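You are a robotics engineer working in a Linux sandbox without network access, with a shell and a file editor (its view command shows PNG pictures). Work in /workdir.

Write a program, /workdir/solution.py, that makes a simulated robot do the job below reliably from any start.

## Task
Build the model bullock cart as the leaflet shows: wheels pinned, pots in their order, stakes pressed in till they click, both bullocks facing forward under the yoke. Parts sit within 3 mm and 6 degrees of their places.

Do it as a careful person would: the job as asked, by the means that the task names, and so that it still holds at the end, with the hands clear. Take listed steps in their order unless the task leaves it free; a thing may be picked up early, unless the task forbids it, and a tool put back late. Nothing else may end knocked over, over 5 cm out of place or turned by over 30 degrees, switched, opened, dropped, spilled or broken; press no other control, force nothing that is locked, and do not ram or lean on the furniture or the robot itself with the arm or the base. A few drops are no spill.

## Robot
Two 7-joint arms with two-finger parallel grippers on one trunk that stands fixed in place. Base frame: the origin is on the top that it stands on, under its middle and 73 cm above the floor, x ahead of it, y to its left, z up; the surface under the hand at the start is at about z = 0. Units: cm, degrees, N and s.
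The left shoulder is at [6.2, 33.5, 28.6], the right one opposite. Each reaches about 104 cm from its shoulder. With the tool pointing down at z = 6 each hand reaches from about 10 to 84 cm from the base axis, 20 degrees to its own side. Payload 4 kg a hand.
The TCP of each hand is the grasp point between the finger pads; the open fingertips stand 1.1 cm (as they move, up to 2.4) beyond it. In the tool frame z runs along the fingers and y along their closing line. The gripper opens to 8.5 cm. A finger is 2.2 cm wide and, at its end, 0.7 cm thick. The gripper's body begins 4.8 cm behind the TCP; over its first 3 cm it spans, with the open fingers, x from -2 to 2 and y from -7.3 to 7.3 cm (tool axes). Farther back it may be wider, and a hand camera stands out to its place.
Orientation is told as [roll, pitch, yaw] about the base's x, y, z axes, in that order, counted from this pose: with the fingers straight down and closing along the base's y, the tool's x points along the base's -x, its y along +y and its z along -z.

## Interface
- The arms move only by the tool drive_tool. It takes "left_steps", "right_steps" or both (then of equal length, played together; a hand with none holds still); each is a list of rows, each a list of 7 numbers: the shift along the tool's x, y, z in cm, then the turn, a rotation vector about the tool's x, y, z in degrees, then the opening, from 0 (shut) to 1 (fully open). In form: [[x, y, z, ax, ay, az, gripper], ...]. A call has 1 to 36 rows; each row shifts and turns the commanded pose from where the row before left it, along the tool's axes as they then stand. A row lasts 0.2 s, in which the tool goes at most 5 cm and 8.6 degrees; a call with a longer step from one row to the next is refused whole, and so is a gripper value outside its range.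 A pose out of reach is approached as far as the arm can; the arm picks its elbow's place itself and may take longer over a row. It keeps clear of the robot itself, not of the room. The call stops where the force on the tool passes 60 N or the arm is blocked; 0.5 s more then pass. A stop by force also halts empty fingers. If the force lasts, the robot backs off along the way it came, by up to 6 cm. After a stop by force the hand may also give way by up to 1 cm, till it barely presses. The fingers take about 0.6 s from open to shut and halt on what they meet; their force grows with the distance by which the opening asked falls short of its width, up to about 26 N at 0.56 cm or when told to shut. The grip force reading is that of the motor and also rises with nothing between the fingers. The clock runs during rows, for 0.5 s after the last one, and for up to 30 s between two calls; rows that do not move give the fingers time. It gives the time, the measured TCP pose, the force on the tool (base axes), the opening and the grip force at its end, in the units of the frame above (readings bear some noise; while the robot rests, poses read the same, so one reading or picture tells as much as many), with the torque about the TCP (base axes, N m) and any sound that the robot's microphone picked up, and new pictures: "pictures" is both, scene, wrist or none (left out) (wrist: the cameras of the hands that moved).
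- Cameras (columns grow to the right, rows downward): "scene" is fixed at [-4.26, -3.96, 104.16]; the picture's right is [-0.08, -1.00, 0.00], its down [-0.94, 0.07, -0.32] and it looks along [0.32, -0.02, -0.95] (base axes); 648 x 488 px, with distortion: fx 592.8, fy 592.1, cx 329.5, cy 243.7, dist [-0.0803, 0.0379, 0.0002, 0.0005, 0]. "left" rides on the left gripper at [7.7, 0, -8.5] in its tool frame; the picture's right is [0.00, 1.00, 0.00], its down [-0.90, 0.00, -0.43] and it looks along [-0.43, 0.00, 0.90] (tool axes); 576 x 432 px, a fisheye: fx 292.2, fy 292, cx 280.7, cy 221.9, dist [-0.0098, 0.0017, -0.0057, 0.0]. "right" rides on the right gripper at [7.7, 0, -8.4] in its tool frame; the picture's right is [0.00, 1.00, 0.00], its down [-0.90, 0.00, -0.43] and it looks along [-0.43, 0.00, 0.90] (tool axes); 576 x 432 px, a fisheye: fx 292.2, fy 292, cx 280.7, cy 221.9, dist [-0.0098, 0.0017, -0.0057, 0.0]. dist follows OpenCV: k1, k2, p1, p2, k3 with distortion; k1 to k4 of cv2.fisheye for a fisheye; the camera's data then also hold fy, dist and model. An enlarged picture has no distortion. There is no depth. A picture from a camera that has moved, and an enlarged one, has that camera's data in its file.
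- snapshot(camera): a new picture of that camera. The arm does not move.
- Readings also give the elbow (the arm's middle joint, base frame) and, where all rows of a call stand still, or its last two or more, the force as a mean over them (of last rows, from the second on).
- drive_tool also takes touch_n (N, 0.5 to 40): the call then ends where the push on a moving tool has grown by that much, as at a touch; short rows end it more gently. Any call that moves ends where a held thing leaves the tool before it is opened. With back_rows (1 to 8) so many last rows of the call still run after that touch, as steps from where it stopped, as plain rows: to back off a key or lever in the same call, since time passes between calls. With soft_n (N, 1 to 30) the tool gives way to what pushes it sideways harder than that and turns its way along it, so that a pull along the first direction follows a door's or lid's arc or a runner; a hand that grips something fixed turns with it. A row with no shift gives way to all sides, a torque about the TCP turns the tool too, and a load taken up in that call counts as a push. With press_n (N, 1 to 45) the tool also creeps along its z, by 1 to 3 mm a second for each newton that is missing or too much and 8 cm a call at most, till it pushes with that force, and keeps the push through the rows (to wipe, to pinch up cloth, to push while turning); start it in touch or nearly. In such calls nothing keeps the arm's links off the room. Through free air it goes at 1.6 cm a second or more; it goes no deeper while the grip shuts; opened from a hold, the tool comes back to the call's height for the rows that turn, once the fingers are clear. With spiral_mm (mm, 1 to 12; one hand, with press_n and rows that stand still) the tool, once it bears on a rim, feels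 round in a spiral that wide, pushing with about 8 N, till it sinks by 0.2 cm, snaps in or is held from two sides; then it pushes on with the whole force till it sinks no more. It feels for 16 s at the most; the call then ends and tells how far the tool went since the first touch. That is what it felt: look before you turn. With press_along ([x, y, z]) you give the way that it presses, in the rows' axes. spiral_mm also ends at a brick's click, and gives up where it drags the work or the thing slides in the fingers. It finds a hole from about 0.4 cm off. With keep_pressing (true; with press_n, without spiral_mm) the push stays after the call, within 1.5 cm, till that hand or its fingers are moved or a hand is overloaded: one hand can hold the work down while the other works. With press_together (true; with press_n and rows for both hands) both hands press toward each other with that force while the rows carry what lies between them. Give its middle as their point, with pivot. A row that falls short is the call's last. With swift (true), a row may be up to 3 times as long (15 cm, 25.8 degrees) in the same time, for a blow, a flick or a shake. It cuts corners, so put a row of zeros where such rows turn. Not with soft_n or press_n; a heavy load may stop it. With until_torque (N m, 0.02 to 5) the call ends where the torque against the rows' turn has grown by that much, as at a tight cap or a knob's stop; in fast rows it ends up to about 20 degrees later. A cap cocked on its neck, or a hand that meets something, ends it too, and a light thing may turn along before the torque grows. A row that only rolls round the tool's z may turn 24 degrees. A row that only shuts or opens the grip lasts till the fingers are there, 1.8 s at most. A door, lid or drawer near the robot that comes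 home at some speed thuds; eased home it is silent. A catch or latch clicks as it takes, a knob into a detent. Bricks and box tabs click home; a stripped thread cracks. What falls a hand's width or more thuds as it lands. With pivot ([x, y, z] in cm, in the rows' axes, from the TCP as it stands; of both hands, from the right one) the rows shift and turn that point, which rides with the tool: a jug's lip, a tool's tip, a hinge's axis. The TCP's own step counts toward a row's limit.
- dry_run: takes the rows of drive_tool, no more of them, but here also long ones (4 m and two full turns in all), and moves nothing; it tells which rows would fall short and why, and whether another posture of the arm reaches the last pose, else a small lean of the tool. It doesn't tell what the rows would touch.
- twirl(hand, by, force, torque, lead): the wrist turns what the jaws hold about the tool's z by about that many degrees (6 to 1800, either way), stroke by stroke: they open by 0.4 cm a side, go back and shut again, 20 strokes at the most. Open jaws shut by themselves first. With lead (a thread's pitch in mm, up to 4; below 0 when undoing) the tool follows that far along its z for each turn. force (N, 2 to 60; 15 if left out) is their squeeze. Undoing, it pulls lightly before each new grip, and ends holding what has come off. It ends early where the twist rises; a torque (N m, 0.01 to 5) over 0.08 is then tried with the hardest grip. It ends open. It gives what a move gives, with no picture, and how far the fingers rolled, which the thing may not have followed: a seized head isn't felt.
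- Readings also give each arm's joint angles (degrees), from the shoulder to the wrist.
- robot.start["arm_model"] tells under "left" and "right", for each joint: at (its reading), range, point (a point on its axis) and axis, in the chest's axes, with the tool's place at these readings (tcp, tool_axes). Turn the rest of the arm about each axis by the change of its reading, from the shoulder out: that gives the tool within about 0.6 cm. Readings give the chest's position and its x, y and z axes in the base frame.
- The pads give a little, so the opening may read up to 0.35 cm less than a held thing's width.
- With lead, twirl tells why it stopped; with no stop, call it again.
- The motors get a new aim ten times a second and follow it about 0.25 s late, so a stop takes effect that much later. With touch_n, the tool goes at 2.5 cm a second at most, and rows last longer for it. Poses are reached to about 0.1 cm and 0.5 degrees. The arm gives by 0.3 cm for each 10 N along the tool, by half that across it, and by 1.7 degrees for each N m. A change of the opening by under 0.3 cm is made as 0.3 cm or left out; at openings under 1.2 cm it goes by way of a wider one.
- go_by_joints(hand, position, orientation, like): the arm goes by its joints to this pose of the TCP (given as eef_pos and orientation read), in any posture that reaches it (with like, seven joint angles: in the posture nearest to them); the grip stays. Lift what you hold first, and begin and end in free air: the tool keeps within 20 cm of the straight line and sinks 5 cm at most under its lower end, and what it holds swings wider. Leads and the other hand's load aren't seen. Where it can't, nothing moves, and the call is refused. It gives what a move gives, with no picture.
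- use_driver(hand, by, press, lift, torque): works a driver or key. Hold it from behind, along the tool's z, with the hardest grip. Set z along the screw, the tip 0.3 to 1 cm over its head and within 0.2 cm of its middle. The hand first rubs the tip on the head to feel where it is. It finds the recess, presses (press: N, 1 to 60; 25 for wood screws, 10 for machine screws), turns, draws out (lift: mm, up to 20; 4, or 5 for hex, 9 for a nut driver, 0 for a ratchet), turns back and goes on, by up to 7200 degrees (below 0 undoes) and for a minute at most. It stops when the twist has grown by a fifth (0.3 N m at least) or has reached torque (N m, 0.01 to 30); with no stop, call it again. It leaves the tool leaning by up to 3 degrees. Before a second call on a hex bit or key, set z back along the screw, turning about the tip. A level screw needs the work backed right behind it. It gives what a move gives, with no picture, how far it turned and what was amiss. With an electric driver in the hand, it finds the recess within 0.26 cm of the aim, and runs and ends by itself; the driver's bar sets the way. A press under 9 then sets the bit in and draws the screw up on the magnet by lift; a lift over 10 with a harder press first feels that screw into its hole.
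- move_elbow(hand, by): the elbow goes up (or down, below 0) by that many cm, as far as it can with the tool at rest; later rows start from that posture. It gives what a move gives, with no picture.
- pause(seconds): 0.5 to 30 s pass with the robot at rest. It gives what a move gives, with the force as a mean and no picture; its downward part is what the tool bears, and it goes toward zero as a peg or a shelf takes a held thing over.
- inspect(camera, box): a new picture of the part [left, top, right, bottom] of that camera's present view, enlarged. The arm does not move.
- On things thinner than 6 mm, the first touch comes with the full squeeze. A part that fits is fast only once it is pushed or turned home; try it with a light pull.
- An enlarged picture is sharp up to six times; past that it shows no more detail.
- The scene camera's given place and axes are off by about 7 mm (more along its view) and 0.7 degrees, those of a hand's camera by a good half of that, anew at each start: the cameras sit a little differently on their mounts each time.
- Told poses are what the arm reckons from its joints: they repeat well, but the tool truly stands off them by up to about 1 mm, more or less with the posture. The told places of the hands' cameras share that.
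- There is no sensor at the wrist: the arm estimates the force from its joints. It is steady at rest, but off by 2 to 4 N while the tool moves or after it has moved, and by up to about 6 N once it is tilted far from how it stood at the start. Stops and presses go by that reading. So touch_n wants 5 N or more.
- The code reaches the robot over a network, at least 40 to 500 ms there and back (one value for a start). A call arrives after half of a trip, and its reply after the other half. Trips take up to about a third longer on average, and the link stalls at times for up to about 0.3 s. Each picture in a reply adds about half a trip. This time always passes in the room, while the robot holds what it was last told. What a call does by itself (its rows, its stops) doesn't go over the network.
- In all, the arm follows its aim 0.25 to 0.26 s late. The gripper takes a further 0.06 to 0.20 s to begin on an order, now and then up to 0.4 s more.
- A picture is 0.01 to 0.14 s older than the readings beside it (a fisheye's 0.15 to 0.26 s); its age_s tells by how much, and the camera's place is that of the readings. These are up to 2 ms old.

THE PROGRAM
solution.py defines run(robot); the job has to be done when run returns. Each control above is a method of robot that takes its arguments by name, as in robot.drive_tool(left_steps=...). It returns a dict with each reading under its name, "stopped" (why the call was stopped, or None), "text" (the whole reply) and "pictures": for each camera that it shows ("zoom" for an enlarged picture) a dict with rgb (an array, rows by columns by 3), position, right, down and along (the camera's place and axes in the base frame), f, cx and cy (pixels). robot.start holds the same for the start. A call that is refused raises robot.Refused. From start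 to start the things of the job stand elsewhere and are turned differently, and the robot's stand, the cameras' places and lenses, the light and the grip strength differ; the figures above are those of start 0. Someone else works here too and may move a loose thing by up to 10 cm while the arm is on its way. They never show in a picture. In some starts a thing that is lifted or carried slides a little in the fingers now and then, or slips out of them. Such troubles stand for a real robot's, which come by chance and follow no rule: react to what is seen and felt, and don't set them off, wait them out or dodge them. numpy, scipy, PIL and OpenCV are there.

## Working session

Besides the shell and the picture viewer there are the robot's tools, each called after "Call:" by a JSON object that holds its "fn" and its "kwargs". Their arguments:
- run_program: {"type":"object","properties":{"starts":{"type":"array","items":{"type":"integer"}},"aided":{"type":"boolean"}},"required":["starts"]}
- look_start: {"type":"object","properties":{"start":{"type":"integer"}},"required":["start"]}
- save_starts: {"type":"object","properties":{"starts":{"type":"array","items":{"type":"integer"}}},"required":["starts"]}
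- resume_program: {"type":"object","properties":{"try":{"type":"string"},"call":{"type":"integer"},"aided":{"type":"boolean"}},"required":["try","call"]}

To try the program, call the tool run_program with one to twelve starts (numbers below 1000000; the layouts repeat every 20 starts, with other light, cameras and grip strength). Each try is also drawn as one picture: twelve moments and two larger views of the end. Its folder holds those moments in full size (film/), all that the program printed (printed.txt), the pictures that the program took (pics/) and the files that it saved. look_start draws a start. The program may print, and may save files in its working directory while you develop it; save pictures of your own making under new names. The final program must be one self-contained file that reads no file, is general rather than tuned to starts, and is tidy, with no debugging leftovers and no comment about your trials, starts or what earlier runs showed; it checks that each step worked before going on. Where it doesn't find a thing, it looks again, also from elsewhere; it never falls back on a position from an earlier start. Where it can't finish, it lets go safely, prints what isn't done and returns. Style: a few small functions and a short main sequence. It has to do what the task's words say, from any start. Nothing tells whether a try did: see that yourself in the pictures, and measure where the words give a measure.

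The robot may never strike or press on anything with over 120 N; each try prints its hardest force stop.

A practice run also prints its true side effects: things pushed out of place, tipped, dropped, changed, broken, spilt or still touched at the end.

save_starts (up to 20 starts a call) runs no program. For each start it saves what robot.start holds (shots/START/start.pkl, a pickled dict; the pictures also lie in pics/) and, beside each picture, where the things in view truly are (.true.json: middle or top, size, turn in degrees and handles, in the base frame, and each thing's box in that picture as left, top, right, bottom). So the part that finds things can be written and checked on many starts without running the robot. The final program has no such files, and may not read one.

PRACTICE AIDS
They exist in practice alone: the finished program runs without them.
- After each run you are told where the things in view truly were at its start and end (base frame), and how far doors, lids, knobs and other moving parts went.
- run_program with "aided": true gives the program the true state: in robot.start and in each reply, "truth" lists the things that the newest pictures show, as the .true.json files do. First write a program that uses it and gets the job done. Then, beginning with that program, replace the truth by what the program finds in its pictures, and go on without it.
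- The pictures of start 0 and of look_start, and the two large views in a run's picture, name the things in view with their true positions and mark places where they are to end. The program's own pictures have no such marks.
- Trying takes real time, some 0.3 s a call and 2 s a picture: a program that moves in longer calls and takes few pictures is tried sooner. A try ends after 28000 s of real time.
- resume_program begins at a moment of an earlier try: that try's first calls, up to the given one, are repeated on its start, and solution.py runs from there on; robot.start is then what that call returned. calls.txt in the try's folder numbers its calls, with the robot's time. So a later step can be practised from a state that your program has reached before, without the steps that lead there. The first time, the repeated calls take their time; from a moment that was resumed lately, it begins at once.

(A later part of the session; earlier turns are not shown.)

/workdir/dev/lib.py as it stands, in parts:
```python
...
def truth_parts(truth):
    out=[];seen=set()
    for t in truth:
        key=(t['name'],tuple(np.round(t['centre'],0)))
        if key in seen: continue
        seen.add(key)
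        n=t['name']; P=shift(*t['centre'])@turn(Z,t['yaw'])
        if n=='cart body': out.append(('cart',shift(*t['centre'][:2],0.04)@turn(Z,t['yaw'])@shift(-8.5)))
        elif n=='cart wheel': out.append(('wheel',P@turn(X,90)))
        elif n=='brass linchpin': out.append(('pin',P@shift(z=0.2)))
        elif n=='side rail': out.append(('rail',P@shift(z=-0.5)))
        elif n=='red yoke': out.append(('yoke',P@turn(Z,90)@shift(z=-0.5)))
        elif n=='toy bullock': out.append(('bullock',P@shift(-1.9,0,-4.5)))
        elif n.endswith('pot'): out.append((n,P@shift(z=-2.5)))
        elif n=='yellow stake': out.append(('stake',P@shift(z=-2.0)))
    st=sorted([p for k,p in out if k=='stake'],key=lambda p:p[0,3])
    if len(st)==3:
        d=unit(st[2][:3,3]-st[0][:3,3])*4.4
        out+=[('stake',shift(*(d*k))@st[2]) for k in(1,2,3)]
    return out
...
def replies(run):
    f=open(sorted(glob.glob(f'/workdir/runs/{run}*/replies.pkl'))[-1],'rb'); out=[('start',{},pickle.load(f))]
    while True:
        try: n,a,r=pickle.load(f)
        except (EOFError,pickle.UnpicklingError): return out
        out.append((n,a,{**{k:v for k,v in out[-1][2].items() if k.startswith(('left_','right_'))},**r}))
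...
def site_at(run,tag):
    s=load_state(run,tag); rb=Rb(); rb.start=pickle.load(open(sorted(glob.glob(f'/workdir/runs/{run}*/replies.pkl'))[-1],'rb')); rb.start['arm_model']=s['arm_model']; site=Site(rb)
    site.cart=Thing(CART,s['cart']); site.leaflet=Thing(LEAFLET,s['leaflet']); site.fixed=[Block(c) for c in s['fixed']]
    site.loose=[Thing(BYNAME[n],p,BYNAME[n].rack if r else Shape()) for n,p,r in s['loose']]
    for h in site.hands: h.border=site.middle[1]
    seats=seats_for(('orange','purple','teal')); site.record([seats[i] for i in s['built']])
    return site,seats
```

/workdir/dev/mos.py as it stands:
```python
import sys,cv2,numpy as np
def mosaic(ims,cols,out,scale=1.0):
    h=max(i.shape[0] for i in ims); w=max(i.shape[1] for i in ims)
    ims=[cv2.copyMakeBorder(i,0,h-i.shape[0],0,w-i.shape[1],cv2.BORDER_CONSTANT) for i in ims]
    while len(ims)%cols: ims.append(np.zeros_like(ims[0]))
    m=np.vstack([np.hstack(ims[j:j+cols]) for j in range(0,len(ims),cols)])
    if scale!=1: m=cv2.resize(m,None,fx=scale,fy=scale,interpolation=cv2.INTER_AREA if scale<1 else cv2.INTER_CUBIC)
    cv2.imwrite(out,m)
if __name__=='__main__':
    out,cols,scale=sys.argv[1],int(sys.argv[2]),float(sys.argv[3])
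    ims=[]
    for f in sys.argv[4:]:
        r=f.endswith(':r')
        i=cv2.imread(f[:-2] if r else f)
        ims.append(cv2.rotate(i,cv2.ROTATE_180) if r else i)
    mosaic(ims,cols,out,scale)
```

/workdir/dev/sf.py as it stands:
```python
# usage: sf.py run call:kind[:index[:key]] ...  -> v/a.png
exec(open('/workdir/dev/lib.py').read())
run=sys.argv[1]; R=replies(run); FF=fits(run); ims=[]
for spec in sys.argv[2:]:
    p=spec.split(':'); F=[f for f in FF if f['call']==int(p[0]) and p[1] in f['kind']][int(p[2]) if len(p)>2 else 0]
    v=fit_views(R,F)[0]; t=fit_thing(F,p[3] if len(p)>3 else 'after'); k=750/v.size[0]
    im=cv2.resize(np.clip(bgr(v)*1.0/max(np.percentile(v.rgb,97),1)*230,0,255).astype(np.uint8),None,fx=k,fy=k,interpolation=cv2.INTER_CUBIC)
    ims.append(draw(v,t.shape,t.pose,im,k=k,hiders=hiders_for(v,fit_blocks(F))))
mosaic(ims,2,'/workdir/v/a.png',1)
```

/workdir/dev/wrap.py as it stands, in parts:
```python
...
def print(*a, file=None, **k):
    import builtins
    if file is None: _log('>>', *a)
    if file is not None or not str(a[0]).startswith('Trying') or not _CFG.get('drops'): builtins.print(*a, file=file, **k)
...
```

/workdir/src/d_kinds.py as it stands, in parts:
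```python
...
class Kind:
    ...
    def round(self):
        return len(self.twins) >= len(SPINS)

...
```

```bash
cd /workdir; cat > dev/story.py <<'E'
import sys,re,glob
f=sorted(glob.glob(f'/workdir/runs/{sys.argv[1]}*/log.txt'))[-1]
a=int(sys.argv[2]) if len(sys.argv)>2 else 0; b=int(sys.argv[3]) if len(sys.argv)>3 else 10**6
n=0; line=''; nf=0
def out(s):
    global line; line+=s+' '
for l in open(f):
    m=re.match(r'\s+#(\d+)',l)
    if m: n=int(m[1])
    if not a<=n<=b: continue
    l=re.sub(r'\s+',' ',l).strip()
    if l.startswith('== fill'):
        p=l.split(); print(line); line=''; out(f'{p[2]} {p[3][:6]} @{n}:')
    elif l.startswith('!! test'): out('DROP')
    elif l.startswith('!! trouble'): out('!'+re.sub(r"^!! trouble \d+ (the |a )?|'| call|grip|from the ",'',l)[:90])
    elif l.startswith('!! SKIP'): out('SKIPPED')
    elif l.startswith('find'):
        m=re.search(r'got \[(.*)\] marks \[([^,\]]*)',l); out('F'+(re.sub(r'[() ]','',m[1]) +m[2] if m[1] else '-'+m[2]))
    elif l.startswith(('direct_way','rescue_way')): out(l[0].upper()+':'+' '.join(l.split()[1:3 if 'none' not in l else 2]))
print(line)
E
python3 dev/story.py 022_start16 60
```

```text
F[52.7,-14.8,-0.0],[0.01,0.0,1.0]0.9 F[43.8,9.7,5.1],[-0.0,1.0,0.0],[29.9,9.8,5.1],[0.0,1.0,0.0]0.58 F[28.4,-37.0,0.6],[0.0,-0.0,1.0],[28.2,-42.2,0.6],[-0.0,0.0,1.0]0.42 F[31.2,-51.2,0.6],[-0.0,0.0,1.0],[31.4,-47.0,0.6],[0.0,0.0,1.0]0.7 F[42.1,-42.1,0.6],[0.0,0.0,1.0]0.58 F[47.2,-38.7,0.6],[0.0,0.0,1.0]0.55 F[46.7,-51.1,0.6],[-0.0,-0.0,1.0]0.67 F[47.0,-44.9,0.6],[-0.0,0.0,1.0]0.65 F[43.5,21.9,1.5],[-0.0,-0.0,1.0],[39.1,21.9,1.5],[-0.0,-0.0,1.0]0.66 F[39.1,15.2,2.4],[0.0,-0.0,1.0],[34.7,15.2,2.4],[0.0,-0.0,1.0]0.55 
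0 wheel @65: D:0.00 l DROP !left arm refused a move: row 2 steps farther than a row can; nothing moved 77 [insert, app 
0 wheel @110: F[43.7,9.7,5.1],[0.0,1.0,0.0]0.63 D:0.19 l 
1 wheel @148: D:0.30 l DROP !wheel slipped left hands  161 [insert, approach, _hover, open_to] 
1 wheel @189: F[38.8,3.1,5.8],[-0.07,0.93,0.37]0.73 D:1.53 r 
2 linchp @230: D:1.30 l D:1.30 l DROP !left arm refused a move: row 2 steps farther than a row can; nothing moved 243 [insert, ap 
2 linchp @276: F[34.5,15.1,2.4],[-0.0,-0.0,1.0]0.83 D:1.30 l 
3 linchp @337: D:1.21 l DROP !linchpin slipped left hands  350 [insert, approach, _hover, open_to] 
3 linchp @378: F[49.1,-5.1,0.6],[-0.29,0.96,-0.0]0.64 D:none R:none !there is no way to take the linchpin 390 [fetch, choose] 
3 linchp @419: D:none R:none !there is no way to take the linchpin 419 [fetch, choose] 
3 linchp @448: D:none R:none !there is no way to take the linchpin 448 [fetch, choose] 
3 linchp @477: D:none R:none !there is no way to take the linchpin 477 [fetch, choose] 
3 linchp @506: D:none R:none !there is no way to take the linchpin 506 [fetch, choose] 
3 linchp @537: D:none R:none !there is no way to take the linchpin 537 [fetch, choose] 
3 linchp @568: D:none R:none !there is no way to take the linchpin 568 [fetch, choose] SKIPPED 
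4 orange @599: D:0.00 r DROP !orange pot slipped right hands  612 [insert, approach, _hover, open_to] 
4 orange @643: F[24.0,-8.6,2.2],[0.81,0.56,-0.19]0.71 F[23.8,-8.7,2.2],[0.81,0.56,-0.19]0.75 D:none R:0.19 r 
5 purple @713: D:0.00 r DROP !purple pot slipped right hands  728 [insert, approach, _hover, open_to] 
5 purple @757: F[51.9,-28.6,1.6],[-0.64,-0.77,0.02]0.69 F[52.1,-28.6,1.6],[-0.65,-0.76,0.0]0.77 D:4.90 r R:0.39 r 
6 teal @826: D:0.00 r DROP !teal pot slipped right hands  841 [insert, approach, _hover, open_to] 
6 teal @870: F[47.6,-33.3,1.2],[0.6,0.77,0.23]0.66 F[47.7,-33.2,1.2],[0.6,0.77,0.23]0.7 D:4.38 l R:0.79 r 
7 stake @939: D:0.00 l DROP !stake slipped left hands  952 [insert, approach, _hover, open_to] 
7 stake @981: F[44.1,25.3,2.1],[-0.23,-0.97,0.0]0.26 F[33.2,1.6,2.1],[-0.28,-0.96,0.0]0.46 F[33.3,1.5,2.1],[-0.27,-0.96,0.0]0.57 D:none R:none !there is no way to take the stake 1019 [fetch, choose] 
7 stake @1047: D:0.00 l 
8 stake @1080: D:0.25 l DROP !left arm refused a move: row 2 steps farther than a row can; nothing moved 1091 [insert, a 
8 stake @1125: F[39.0,22.0,1.5],[0.0,-0.0,1.0]0.43 D:0.25 l 
9 stake @1174: D:0.03 l DROP !stake slipped left hands  1187 [insert, approach, _hover, open_to] 
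9 stake @1215: F[26.2,-15.7,1.2],[-0.43,-0.9,0.01]0.38 F[30.3,21.2,2.1],[-0.12,0.99,0.0]0.53 F[30.1,-30.5,1.2],[0.17,0.99,-0.0]0.65 F[35.8,20.5,1.2],[0.95,-0.32,-0.0]0.28 F[25.7,-8.6,0.6],[-0.63,-0.78,-0.0]0.65 F[35.7,20.5,1.2],[1.0,-0.08,-0.0]0.37 F[35.7,20.4,1.2],[0.95,-0.31,0.0]0.25 F[23.4,-11.9,1.2],[0.63,0.78,0.0]0.51 F[30.3,21.1,1.5],[0.0,-0.0,1.0]0.6 F[38.9,19.2,1.2],[-0.98,0.18,0.0]0.43 F[23.0,-12.5,0.6],[0.66,0.75,0.07]0.45 F[30.3,21.3,1.4],[0.07,-0.17,0.98]0.56 F[34.3,-6.6,9.1],[0.13,-0.99,-0.0]0.53 F[39.1,19.8,1.6],[-0.99,0.15,-0.02]0.39 F[26.0,-8.5,0.6],[-0.61,-0.79,-0.0]0.63 F[30.2,21.5,2.1],[-0.01,1.0,0.0]0.48 F[29.9,-33.1,0.6],[0.07,1.0,0.0]0.61 F[33.6,-0.6,8.8],[0.71,0.66,0.25]0.54 F[30.2,21.1,1.5],[-0.0,0.0,1.0]0.73 F[39.4,19.3,1.2],[-0.98,0.18,-0.0]0.34 F[23.5,-11.6,1.2],[0.58,0.81,0.0]0.46 F-0.21 F[35.7,11.0,1.5],[0.0,-0.0,1.0]0.54 F[39.4,19.3,1.2],[-0.98,0.19,0.0]0.28 F[26.6,-7.5,2.1],[-0.58,-0.81,-0.0]0.51 F[34.4,-3.2,9.1],[-0.04,1.0,-0.0]0.32 F[39.0,19.9,1.4],[-0.98,0.18,-0.03]0.3 F[25.8,-8.5,0.6],[-0.6,-0.8,-0.0]0.66 F-0.0 !stake is nowhere to be seen 1586 [fetch, choose, seek] 
9 stake @1614: F[25.9,22.9,2.1],[0.2,0.98,0.0]0.6 F[33.3,-3.1,9.1],[0.01,-1.0,0.0]0.44 F[38.9,19.3,2.1],[-0.99,0.15,-0.0]0.56 F-0.0 F[30.0,5.3,2.1],[0.46,0.89,-0.0]0.43 F[35.7,20.0,1.2],[0.99,-0.16,-0.0]0.42 F[35.6,20.0,1.2],[0.99,-0.17,-0.0]0.55 D:none R:none !there is no way to take the stake 1710 [fetch, choose] 
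9 stake @1739: D:none D:none D:0.22 l 
10 stake @1772: D:none D:none D:0.44 l DROP !stake slipped left hands  1785 [insert, approach, _hover, open_to] 
10 stake @1814: F[30.3,17.3,1.2],[0.61,-0.79,-0.0]0.44 D:none R:0.70 l 
11 stake @1880: D:none D:none R:none R:none !there is no way to take the stake 1880 [fetch, choose] 
11 stake @1908: D:none D:none R:none R:none !there is no way to take the stake 1908 [fetch, choose] 
11 stake @1936: D:none D:none R:none R:none !there is no way to take the stake 1936 [fetch, choose] 
11 stake @1964: D:none D:none R:none R:2.83 l DROP !stake slipped left hands  1978 [fetch, pass_over, go, _hover] 
11 stake @2006: F[31.9,-32.6,2.1],[0.25,0.97,0.0]0.49 F[24.9,-2.4,1.0],[0.31,0.95,-0.03]0.81 F[25.1,-2.1,0.6],[0.3,0.95,-0.0]0.48 D:none R:none !there is no way to take the stake 2044 [fetch, choose] 
11 stake @2072: D:none D:none R:none R:none !there is no way to take the stake 2072 [fetch, choose] 
11 stake @2100: D:none D:none R:none R:none !there is no way to take the stake 2100 [fetch, choose] 
11 stake @2130: D:none D:none R:none R:none !there is no way to take the stake 2130 [fetch, choose] SKIPPED 
13 rail @2161: D:1.26 r D:0.38 r DROP !right arm refused a move: row 2 steps farther than a row can; nothing moved 2172 [insert,  
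13 rail @2208: F[31.2,-51.3,0.6],[-0.0,0.0,1.0]0.81 D:0.35 r 
14 rail @2243: D:1.28 r DROP !rail slipped right hands  2256 [insert, approach, _hover, open_to] 
14 rail @2285: F[42.3,-37.9,1.5],[-0.0,0.0,1.0]0.73 F[42.4,-38.0,1.5],[-0.0,-0.0,1.0]0.72 D:0.13 r 
15 bulloc @2337: D:0.53 r DROP !bullock slipped right hands  2350 [insert, approach, _hover, open_to] 
15 bulloc @2379: F[31.6,-27.8,1.5],[-0.0,0.0,1.0]0.53 D:0.28 r 
16 bulloc @2417: D:0.52 r DROP !right arm refused a move: row 6 steps farther than a row can; nothing moved 2428 [insert,  
16 bulloc @2462: F[28.3,-42.4,0.6],[-0.0,0.0,1.0]0.47 D:1.10 r 
17 yoke @2499: D:0.38 r DROP !right arm refused a move: row 2 steps farther than a row can; nothing moved 2510 [insert,  
17 yoke @2544: F[42.1,-42.2,0.6],[-0.0,-0.0,1.0]0.75 D:0.46 r 
```

```bash
cd /workdir; python3 dev/story.py 022_start18 66 | cut -c1-330; grep -n "stopped in row.*blocked\|force on the tool passed\|passed" runs/022_start18/log.txt | head -5 | cut -c1-220
```

```text
DROP !left arm refused a move: row 3 steps farther than a row can; nothing moved 76 [insert, app 
0 wheel @109: F[33.7,9.4,4.9],[0.01,-1.0,0.01]0.54 D:0.19 l !wheel is not seen in its place 145 [let_go, seen_in] 
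0 wheel @173: F[18.8,-7.8,6.1],[-1.0,-0.05,0.01]0.57 D:0.37 l !wheel slipped left hands  206 [insert, approach, find_cart, views_of] F[25.9,-8.9,-0.0],[-0.0,-0.01,1.0]0.59 
0 wheel @234: F[20.7,-4.7,6.0],[-0.78,0.63,-0.0]0.54 F[20.8,-4.7,6.1],[-0.78,0.63,-0.0]0.55 D:0.21 l !wheel slipped left hands  279 [insert, approach, find_cart, views_of] F[26.4,-9.2,-0.0],[-0.0,-0.0,1.0]0.62 
0 wheel @307: F[21.0,-5.1,6.0],[-0.79,0.61,-0.0]0.55 F[21.1,-5.1,6.1],[-0.79,0.62,-0.0]0.51 D:0.20 l !wheel slipped left hands  352 [insert, approach, find_cart, views_of] 
0 wheel @380: F[23.0,-5.8,6.1],[0.73,-0.68,-0.0]0.51 F[23.1,-5.9,6.1],[-0.73,0.68,-0.01]0.56 D:0.22 l !wheel slipped left hands  429 [insert, approach, find_cart, views_of] F[25.6,-12.1,0.0],[-0.01,0.07,1.0]0.4 
0 wheel @457: F-0.5 F-0.62 F[19.7,11.5,5.1],[0.46,0.89,0.0]0.3 F-0.13 F-0.09 F-0.44 F-0.56 F-0.12 F-0.12 F[19.8,5.9,6.0],[-0.13,0.99,-0.0]0.29 F-0.08 !right hand has no free way to [ 36.7 -58.9 19.1] 606 [fetch, choose, seek, views_of] 
0 wheel @635: !right hand has no free way to [ 33. -60.3 19. ] 637 [fetch, choose, seek, views_of] SKIPPED 
2 linchp @665: D:0.72 l DROP !linchpin slipped left hands  678 [insert, approach, _hover, open_to] 
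2 linchp @706: F[20.3,22.9,2.1],[-0.22,-0.98,-0.0]0.56 F[12.5,-11.6,0.6],[0.0,-1.0,-0.0]0.47 F[29.3,22.8,2.1],[-0.43,-0.9,-0.0]0.64 F[28.7,23.3,2.8],[0.04,0.01,-1.0]0.47 F[14.2,-10.3,2.3],[0.39,0.84,0.37]0.79 F[29.8,24.4,1.2],[-0.38,-0.92,-0.05]0.59 F[30.7,-44.7,2.4],[0.0,0.0,1.0]0.53 F[28.8,22.0,2.7],[0.0,-0.0,-1.0]0.71 F[12.6,
2 linchp @975: F[12.5,-11.5,0.6],[0.01,-1.0,-0.0]0.48 F[29.5,23.4,1.2],[0.4,0.92,-0.0]0.58 F[14.2,-10.4,2.2],[0.39,0.83,0.4]0.8 F[4.4,-5.5,9.1],[0.94,0.35,0.0]0.55 !left hand has no free way to [ -4.9 -10.9 23.6] 1025 [fetch, choose, seek, views_of] 
2 linchp @1053: F[12.6,-11.6,0.6],[-0.01,-1.0,-0.0]0.7 F[29.5,23.5,1.2],[0.42,0.91,0.0]0.59 F[14.4,-10.3,2.2],[0.34,0.84,0.42]0.86 F[12.3,-11.9,0.4],[0.21,-0.97,-0.15]0.59 F[29.8,24.3,1.2],[-0.42,-0.91,-0.0]0.64 F[14.4,-10.2,2.4],[0.37,0.85,0.38]0.82 F[11.4,-5.4,9.1],[0.96,0.28,0.0]0.41 F[29.2,22.5,2.7],[0.0,-0.0,-1.0]0.72 F[15.
2 linchp @1424: F[37.8,22.2,2.7],[0.0,-0.0,-1.0]0.85 F[13.0,-11.8,1.2],[0.71,0.71,0.0]0.65 F[29.9,24.4,1.2],[-0.41,-0.91,-0.0]0.6 !right hand has no free way to [ 16. -60.3 26. ] 1468 [fetch, choose, seek, views_of] 
2 linchp @1497: F[28.8,22.2,2.7],[0.0,-0.0,-1.0]0.85 F[15.1,-9.3,2.4],[0.0,0.0,1.0]0.57 F[29.2,22.6,2.4],[0.0,-0.0,1.0]0.65 !right hand has no free way to [ 8.3 -60.3 23.6] 1539 [fetch, choose, seek, views_of] 
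2 linchp @1568: F[37.1,19.8,2.4],[-0.0,0.0,1.0]0.91 F[10.7,-6.2,9.1],[-0.89,0.46,0.0]0.4 !left hand has no free way to [ 1.5 -11.6 23.6] 1596 [fetch, choose, seek, views_of] 
2 linchp @1625: F[11.8,-4.8,9.1],[0.96,0.29,0.0]0.43 F[29.2,22.6,2.4],[0.0,-0.0,1.0]0.72 F[15.1,-9.4,2.4],[-0.0,0.0,1.0]0.59 F[11.4,-5.3,9.1],[0.96,0.28,0.0]0.4 F[29.8,24.2,2.1],[-0.42,-0.91,-0.0]0.61 F[13.6,-11.3,1.5],[0.33,0.86,0.38]0.83 F[12.2,-10.8,1.8],[0.04,0.17,0.99]0.55 F[28.9,22.0,2.7],[0.0,-0.0,-1.0]0.63 F[12.6,-11.6,0
4 orange @1984: D:0.01 r !orange pot is not where it was 1990 [fetch, grasp] 
4 orange @2018: F[37.5,-39.8,0.6],[-0.0,-0.0,1.0]0.65 D:0.01 r DROP !orange pot slipped right hands  2045 [insert, approach, _hover, open_to] 
4 orange @2073: F[35.9,-6.0,1.2],[0.97,-0.09,0.22]0.58 F[35.9,-6.2,1.6],[1.0,0.06,0.01]0.76 D:none R:0.00 r 
5 purple @2141: D:0.00 r DROP !purple pot slipped right hands  2156 [insert, approach, _hover, open_to] 
5 purple @2184: F[45.3,-57.1,0.9],[-0.89,0.19,0.42]0.68 F[45.3,-57.3,1.0],[-0.88,0.23,0.41]0.63 D:2.29 r !right hand was stopped: stopped in row 11 (right hand): the arm was blocked (upper arm on  
2603:   #2212 r 19r  [ 47.19 -44.13  16.52] [ -27.5   31.  -172.6] F [ 1.3 -1.1 -0.5] w 3.84 stopped in row 11 (right hand): the arm was blocked (upper a
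2604:!! trouble 5 the right hand was stopped: stopped in row 11 (right hand): the arm was blocked (upper arm on something outside); the commanded pose is now the measured one call 2212 ['fetch', 'go', '_hover', 'hover']
2605:>> Trying again: the right hand was stopped: stopped in row 11 (right hand): the arm was blocked (upper arm on something outside); the commanded pose is now the measured one.
2622:   #2218 r 4r  [ 36.64 -57.34  36.63] [ -27.5   30.8 -172. ] F [ 1.3 -0.5 -0.7] w 3.84 stopped in row 3 (right hand): the arm was blocked; the comm
2623:>> Trying again: the right hand was stopped: stopped in row 3 (right hand): the arm was blocked; the commanded pose is now the measured one.
```

View /workdir/runs/022_start18/film.png

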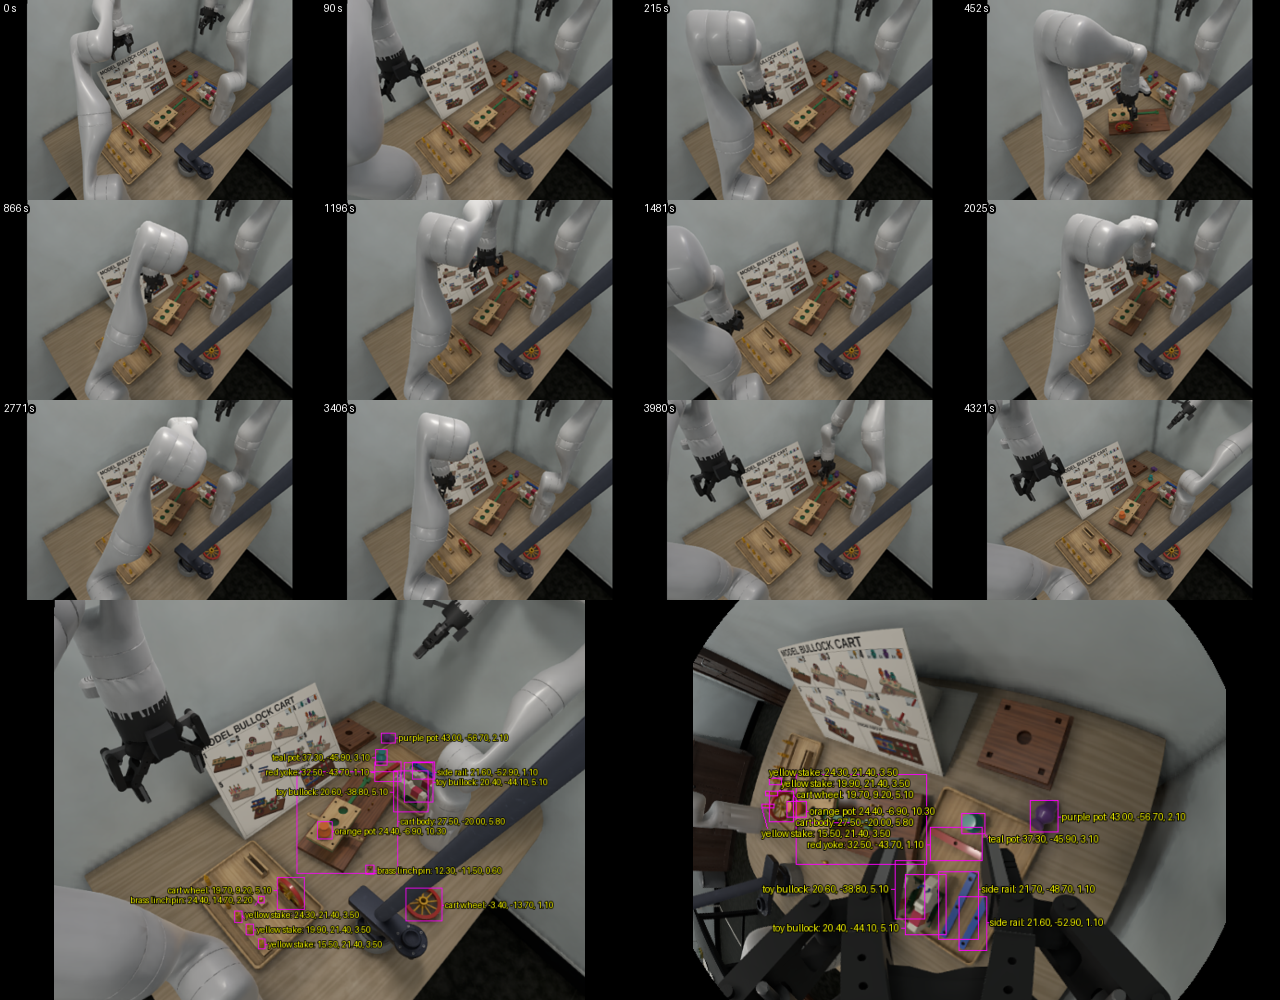

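```bash
cd /workdir; python3 dev/brief.py 022_start18 128 146; python3 dev/sf.py 022_start18 134:wheel 136:cart 144:cart 145:wheel; python3 - <<'E'
exec(open('/workdir/dev/lib.py').read())
R=replies('022_start18')
for i in (136,141,144,145,150):
    for t in R[i][2].get('truth') or []:
        if t['name'] in('cart wheel','cart body') and t['centre'][1]<0: print(i,t['name'],t['centre'],t['yaw'],t['tilt'])
for i in range(2207,2222):
    r=R[i][2]; print(i,r['right_eef_pos'],r['right_orientation'],r['right_elbow'],r['right_joint angles'])
print(R[0][2]['arm_model']['right']['range'])
E
```

```text
 fit wheel mark 0.69 at [33.51 9.38 4.9 ] step [-0.02 0.04 -0. 0.02 -0. -0.05] 
 fit wheel mark 0.69 at [33.51 9.38 4.9 ] step [-0.02 0.04 -0. 0.02 -0. -0.05] 
 fit wheel mark 0.59 at [-0.03 0. 5.7 ] step [-0.02 0. -0. 0.13 -0. -0.05] 
 fit wheel mark 0.64 at [0.02 0. 5.58] step [ 0.03 0. -0.11 0.29 -0. -0.11] 
 fit wheel mark 0.66 at [0. 0. 5.64] step [-0.07 0. -0.35 0.31 -0. -0.13] 
 fit wheel mark 0.65 at [-0.01 0. 5.66] step [-0.15 0. -0.61 0.32 -0. -0.13] 
 fit wheel mark 0.59 at [-0.04 0.01 5.7 ] step [-0.01 0. -0. 0.13 0. -0.05] 
 fit wheel mark 0.57 at [0.06 0. 5.58] step [ 0.09 -0. -0.12 0.26 -0. -0.05] 
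 fit wheel mark 0.58 at [0.06 0. 5.6 ] step [ 0.08 -0. -0.4 0.28 -0. -0.06] 
 fit wheel mark 0.63 at [-0.01 0. 5.65] step [ 0.01 -0. -0.64 0.33 0. -0.12] 
 fit cart mark 0.77 at [24.38 -7.52 -0.05] step [-0.08 -0.06 -0.05 0.01 0.03 0.05] 
 fit wheel mark 0.56 at [0.02 0.01 5.7 ] step [ 0.05 -0. -0. 0.09 -0. -0.01] 
 fit wheel mark 0.64 at [0.07 0. 5.51] step [ 0.11 -0. -0.19 0.04 -0. 0.1 ] 
 fit wheel mark 0.65 at [0.06 0. 5.52] step [ 0.1 -0. -0.48 0.07 -0. 0.08] 
 fit wheel mark 0.65 at [0.06 0. 5.53] step [ 0.09 -0. -0.77 0.07 -0. 0.08] 
 fit cart mark 0.85 at [24.44 -7.4 -0.08] step [ 0.06 0.12 -0.08 -0.03 0.04 -0.04] 
 #140 l 5r {'touch_n': 8} [15.4 -7.81 11.88] [ 0.5 0.3 93.4] F [-1.3 1.8 -1.9] w 0.99 
 fit cart mark 0.85 at [24.46 -7.38 -0.05] step [ 0.03 0.02 -0.05 -0.01 0.01 0.06] 
 #142 l 15r {'touch_n': 12} [18.9 -7.72 11.97] [ 0.4 -0.3 92.9] F [-3.8 0.5 -5.2] w 0.99 
 fit cart mark 0.86 at [25.24 -7.52 -0.04] step [ 0.77 -0.15 -0.04 0.01 0.05 -1.14] 
 fit wheel mark 0.03 at [19.39 -7.76 6.26] step [-0.16 -0.03 0. -0.27 7.49 -2.12] 
 fit wheel mark 0.00 at [19.68 -7.77 6.25] step [ 0.13 -0.04 -0.01 -0.06 1.71 1.25] 
!! trouble 0 the wheel is not seen in its place call 145 ['let_go', 'seen_in'] 
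>> Trying again: the wheel is not seen in its place. 
== free call 145 
136 cart body [24.9, -15.9, 4.8] -87.0 0
136 cart wheel [14.3, -8.2, 6.6] -87.0 15
141 cart body [24.9, -15.9, 4.8] -87.0 0
141 cart wheel [15.4, -7.9, 6.4] -87.0 15
144 cart body [25.6, -16.0, 4.8] -88.0 0
144 cart wheel [18.9, -7.8, 6.3] -87.0 14
145 cart body [25.6, -16.0, 4.8] -88.0 0
145 cart wheel [18.9, -7.8, 6.3] -87.0 14
150 cart body [25.6, -16.0, 4.8] -88.0 0
150 cart wheel [18.9, -7.8, 6.3] -87.0 14
2207 [45.64, -58.13, 18.96] [-0.1, 0.1, 149.9] [16.29, -57.2, 61.4] [-65.1, 39.4, -54.9, 90.9, 34.1, 67.7, -27.0]
2208 [45.49, -55.28, 19.01] [0.1, -0.2, -150.1] [15.92, -61.11, 58.3] [-68.8, 45.9, -71.0, 93.7, 45.2, 74.0, 19.4]
2209 [45.67, -55.11, 19.04] [0.0, 0.3, -150.1] [15.79, -61.21, 58.2] [-68.9, 46.0, -71.2, 93.8, 45.0, 73.7, 19.4]
2210 [45.67, -55.11, 19.04] [0.0, 0.3, -150.1] [15.79, -61.21, 58.2] [-68.9, 46.0, -71.2, 93.8, 45.0, 73.7, 19.4]
2211 [45.66, -55.11, 19.03] [0.0, 0.3, -150.1] [15.79, -61.21, 58.2] [-68.9, 46.0, -71.2, 93.8, 45.0, 73.7, 19.4]
2212 [47.19, -44.13, 16.52] [-27.5, 31.0, -172.6] [6.8, -68.69, 50.91] [-87.1, 58.8, -77.6, 111.9, 27.0, 40.3, 21.5]
2213 [45.19, -46.7, 20.34] [-27.5, 31.1, -172.6] [3.02, -67.91, 51.9] [-93.1, 57.2, -82.9, 108.7, 23.6, 48.5, 24.3]
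2214 [43.23, -49.31, 24.18] [-27.5, 31.1, -172.6] [0.01, -66.9, 52.68] [-98.1, 55.8, -87.3, 104.4, 20.5, 57.0, 27.0]
2215 [41.27, -51.88, 27.92] [-27.5, 31.1, -172.6] [-2.3, -66.07, 53.2] [-102.0, 55.0, -91.2, 99.1, 18.7, 65.6, 28.6]
2216 [39.3, -54.49, 31.7] [-27.5, 31.1, -172.6] [-3.9, -65.08, 53.99] [-105.0, 53.8, -93.7, 92.7, 16.5, 74.1, 30.7]
2217 [37.34, -57.02, 35.59] [-27.5, 31.1, -172.6] [-4.81, -64.2, 54.7] [-106.9, 52.5, -95.4, 85.5, 14.7, 82.6, 32.5]
2218 [36.64, -57.34, 36.63] [-27.5, 30.8, -172.0] [-4.78, -64.01, 55.0] [-107.1, 52.0, -95.8, 83.5, 14.2, 85.2, 33.1]
2219 [36.39, -57.24, 36.89] [-27.6, 30.6, -171.5] [-4.71, -63.9, 55.09] [-107.0, 51.9, -96.0, 83.1, 14.0, 86.1, 33.3]
2220 [36.39, -57.24, 36.89] [-27.6, 30.6, -171.5] [-4.71, -63.9, 55.09] [-107.0, 51.9, -96.0, 83.1, 14.0, 86.1, 33.3]Traceback (most recent call last):
  File "/workdir/dev/sf.py", line 5, in <module>
    p=spec.split(':'); F=[f for f in FF if f['call']==int(p[0]) and p[1] in f['kind']][int(p[2]) if len(p)>2 else 0]
                         ~~~~~~~~~~~~~~~~~~~~~~~~~~~~~~~~~~~~~~~~~~~~~~~~~~~~~~~~~~~~~^^^^^^^^^^^^^^^^^^^^^^^^^^^^^^
IndexError: list index out of range
Traceback (most recent call last):
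  File "<stdin>", line 7, in <module>
IndexError: list index out of range
```

View /workdir/v/a.png

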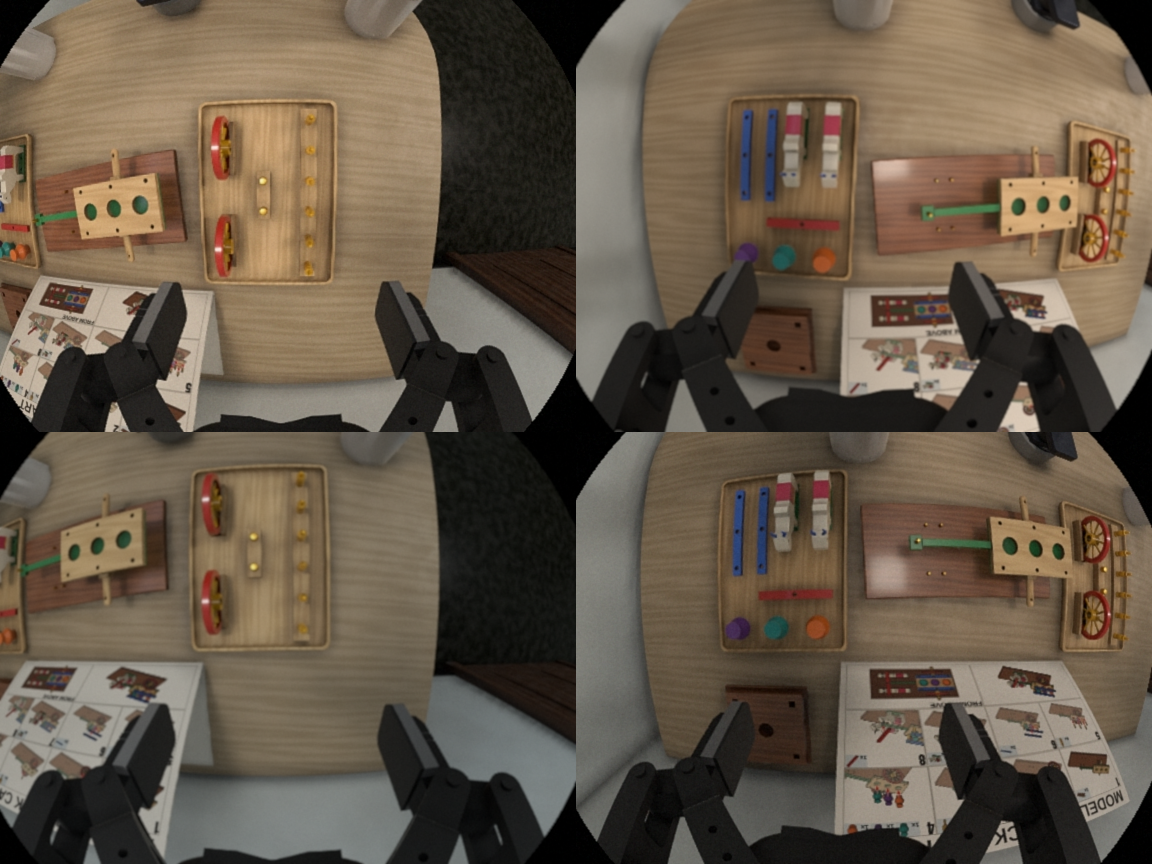

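```bash
cd /workdir; python3 - <<'E'
exec(open('/workdir/dev/lib.py').read())
for run in ('018_start4','018_start7','018_start9','018_start12','020','022_start16','022_start18'):
    f=open(glob.glob(f'/workdir/runs/{run}*/replies.pkl')[0],'rb'); rd=pickle.load(f); A=[]
    while True:
        try: rd.update(pickle.load(f)[2])
        except Exception: break
        A.append([rd['left_joint angles'][2],rd['right_joint angles'][2],*rd['left_elbow'],*rd['right_elbow']])
    A=np.array(A)[6:]; print(run,'min',A.min(0).round(0),'max',A.max(0).round(0))
    if run=='022_start18': print(A[::80,1].round(0))
E
grep -n "elbow" -r runs/00[1-9]*/printed.txt | head -3
```

```text
018_start4 min [-22. -56.   1.   2.  54.   4. -49.  62.] max [ 49.  44.  29.  41.  71.  30. -18.  71.]
018_start7 min [-29. -48.   0.   7.  55.   4. -47.  62.] max [ 29.  43.  30.  38.  71.  30. -17.  71.]
018_start9 min [-24. -45.  -0.   4.  54.  -7. -44.  48.] max [ 67.  44.  25.  51.  71.  43. -16.  71.]
018_start12 min [-22. -52.  -2.  10.  55.  -1. -39.  60.] max [ 49.  45.  31.  40.  71.  30. -12.  71.]
020 min [ -7. -47.   1.  -4.  46.  -3. -39.  57.] max [ 82.  39.  18.  45.  71.  36. -20.  71.]
022_start16 min [-120. -115.   -5.   -2.   30.   -8.  -50.   56.] max [135.  70.  43.  60.  71.  34.  -9.  71.]
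022_start18 min [ -48. -110.   -8.   -0.   52.   -8.  -69.   51.] max [132.  56.  30.  52.  71.  28. -10.  71.]
[ 42.  12.  12.  12.  12.  12.  12. -10.  26.  26.   2.  14.  32.  32.  32.  32.  32.  13.  10.  -1. -16. -16. -16. -16. -51.  17.  10. -50.]
runs/003_start0/printed.txt:11:left_elbow: [17.3, 20.11, 66.99]
runs/003_start0/printed.txt:19:right_elbow: [20.9, -26.59, 67.4]
runs/006_start0/printed.txt:9:left_elbow: [15.49, 36.0, 69.5]
```

```bash
cd /workdir; cp -r src /tmp/src_before_recovery; cat src/b_shape.py | sed -n 1,75p
```

```text
# ---------------------------------------------------------------- shapes

# Each paint's hue, its tolerance (degrees) and its least strength, measured from the colour of bare wood.
HUES = {"red": (-10, 18, 0.35), "pink": (28, 12, 0.3), "purple": (74, 16, 0.3), "blue": (120, 16, 0.35),
        "teal": (171, 13, 0.3), "green": (-155, 18, 0.25), "yellow": (-77, 14, 0.33), "orange": (-44, 13, 0.33),
        "white": (130, 45, 0.08)}
PAINTS = ["plain", *HUES]


class Shape:
    """A rigid thing: points on its edges to match in pictures, and convex blocks that stand for its bulk."""

    def __init__(self, edges=np.zeros((0, 14)), blocks=()):
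        self.edges, self.blocks = edges, list(blocks)
        self.points, self.tangents, self.side_a, self.side_b = (edges[:, i:i + 3] for i in (0, 3, 6, 9))
        self.paints, self.weights = edges[:, 12].astype(int), edges[:, 13]

    def __add__(self, other):
        return Shape(np.vstack([self.edges, other.edges]), self.blocks + other.blocks)

    def at(self, pose):
        directions = (self.edges[:, 3:12].reshape(-1, 3) @ pose[:3, :3].T).reshape(-1, 9)
        edges = np.hstack([placed(pose, self.points), directions, self.edges[:, 12:]])
        return Shape(edges, [block.at(pose) for block in self.blocks])

    def plain(self, weight):
        """The same shape without its paint, and with edges that count so much."""
        return Shape(self.edges * np.r_[np.ones(12), 0, weight], self.blocks)

    def bulk(self):
        return Shape(blocks=self.blocks)

    def corners(self):
        return np.vstack([block.corners for block in self.blocks])

    def coat(self, count=50):
        """Points just under the painted surface, each with its paint and weight."""
        painted = np.flatnonzero(self.paints)
        odds = self.weights[painted] / self.weights[painted].sum()
        picks = painted[np.searchsorted(np.cumsum(odds), (np.arange(count) + 0.5) / count)]
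        points = self.points[picks] - 0.25 * unit(self.side_a[picks] + self.side_b[picks])
        return np.c_[points, self.paints[picks], np.full(count, 1 / count)]


class Block:
    """A convex solid."""

    def __init__(self, corners, planes=None):
        self.corners = np.asarray(corners, float)
        self.planes = np.unique(ConvexHull(self.corners).equations.round(4), axis=0) if planes is None else planes
        self.middle = (self.corners.min(0) + self.corners.max(0)) / 2
        self.radius = np.linalg.norm(self.corners - self.middle, axis=1).max()

    def at(self, pose):
        return Block(placed(pose, self.corners), self.planes @ inverse(pose))

    def distance(self, points):
        """About how far the points lie outside; below zero inside."""
        return (points @ self.planes[:, :3].T + self.planes[:, 3]).max(1)

    def hides(self, points, eye):
        at_points = points @ self.planes[:, :3].T + self.planes[:, 3] + 0.02
        at_eye = self.planes[:, :3] @ eye + self.planes[:, 3] + 0.02
        crossing = at_points / np.where(np.abs(at_points - at_eye) < 1e-9, 1e-9, at_points - at_eye)
        enters = np.where(at_points > at_eye, crossing, 0).max(1)
        leaves = np.where(at_points <= at_eye, crossing, 1).min(1)
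        return np.maximum(enters, 0) < np.minimum(leaves, 1)


def inside(points, blocks):
    return np.any([np.zeros(len(points), bool)] + [block.distance(points) < 0 for block in blocks], axis=0)
```

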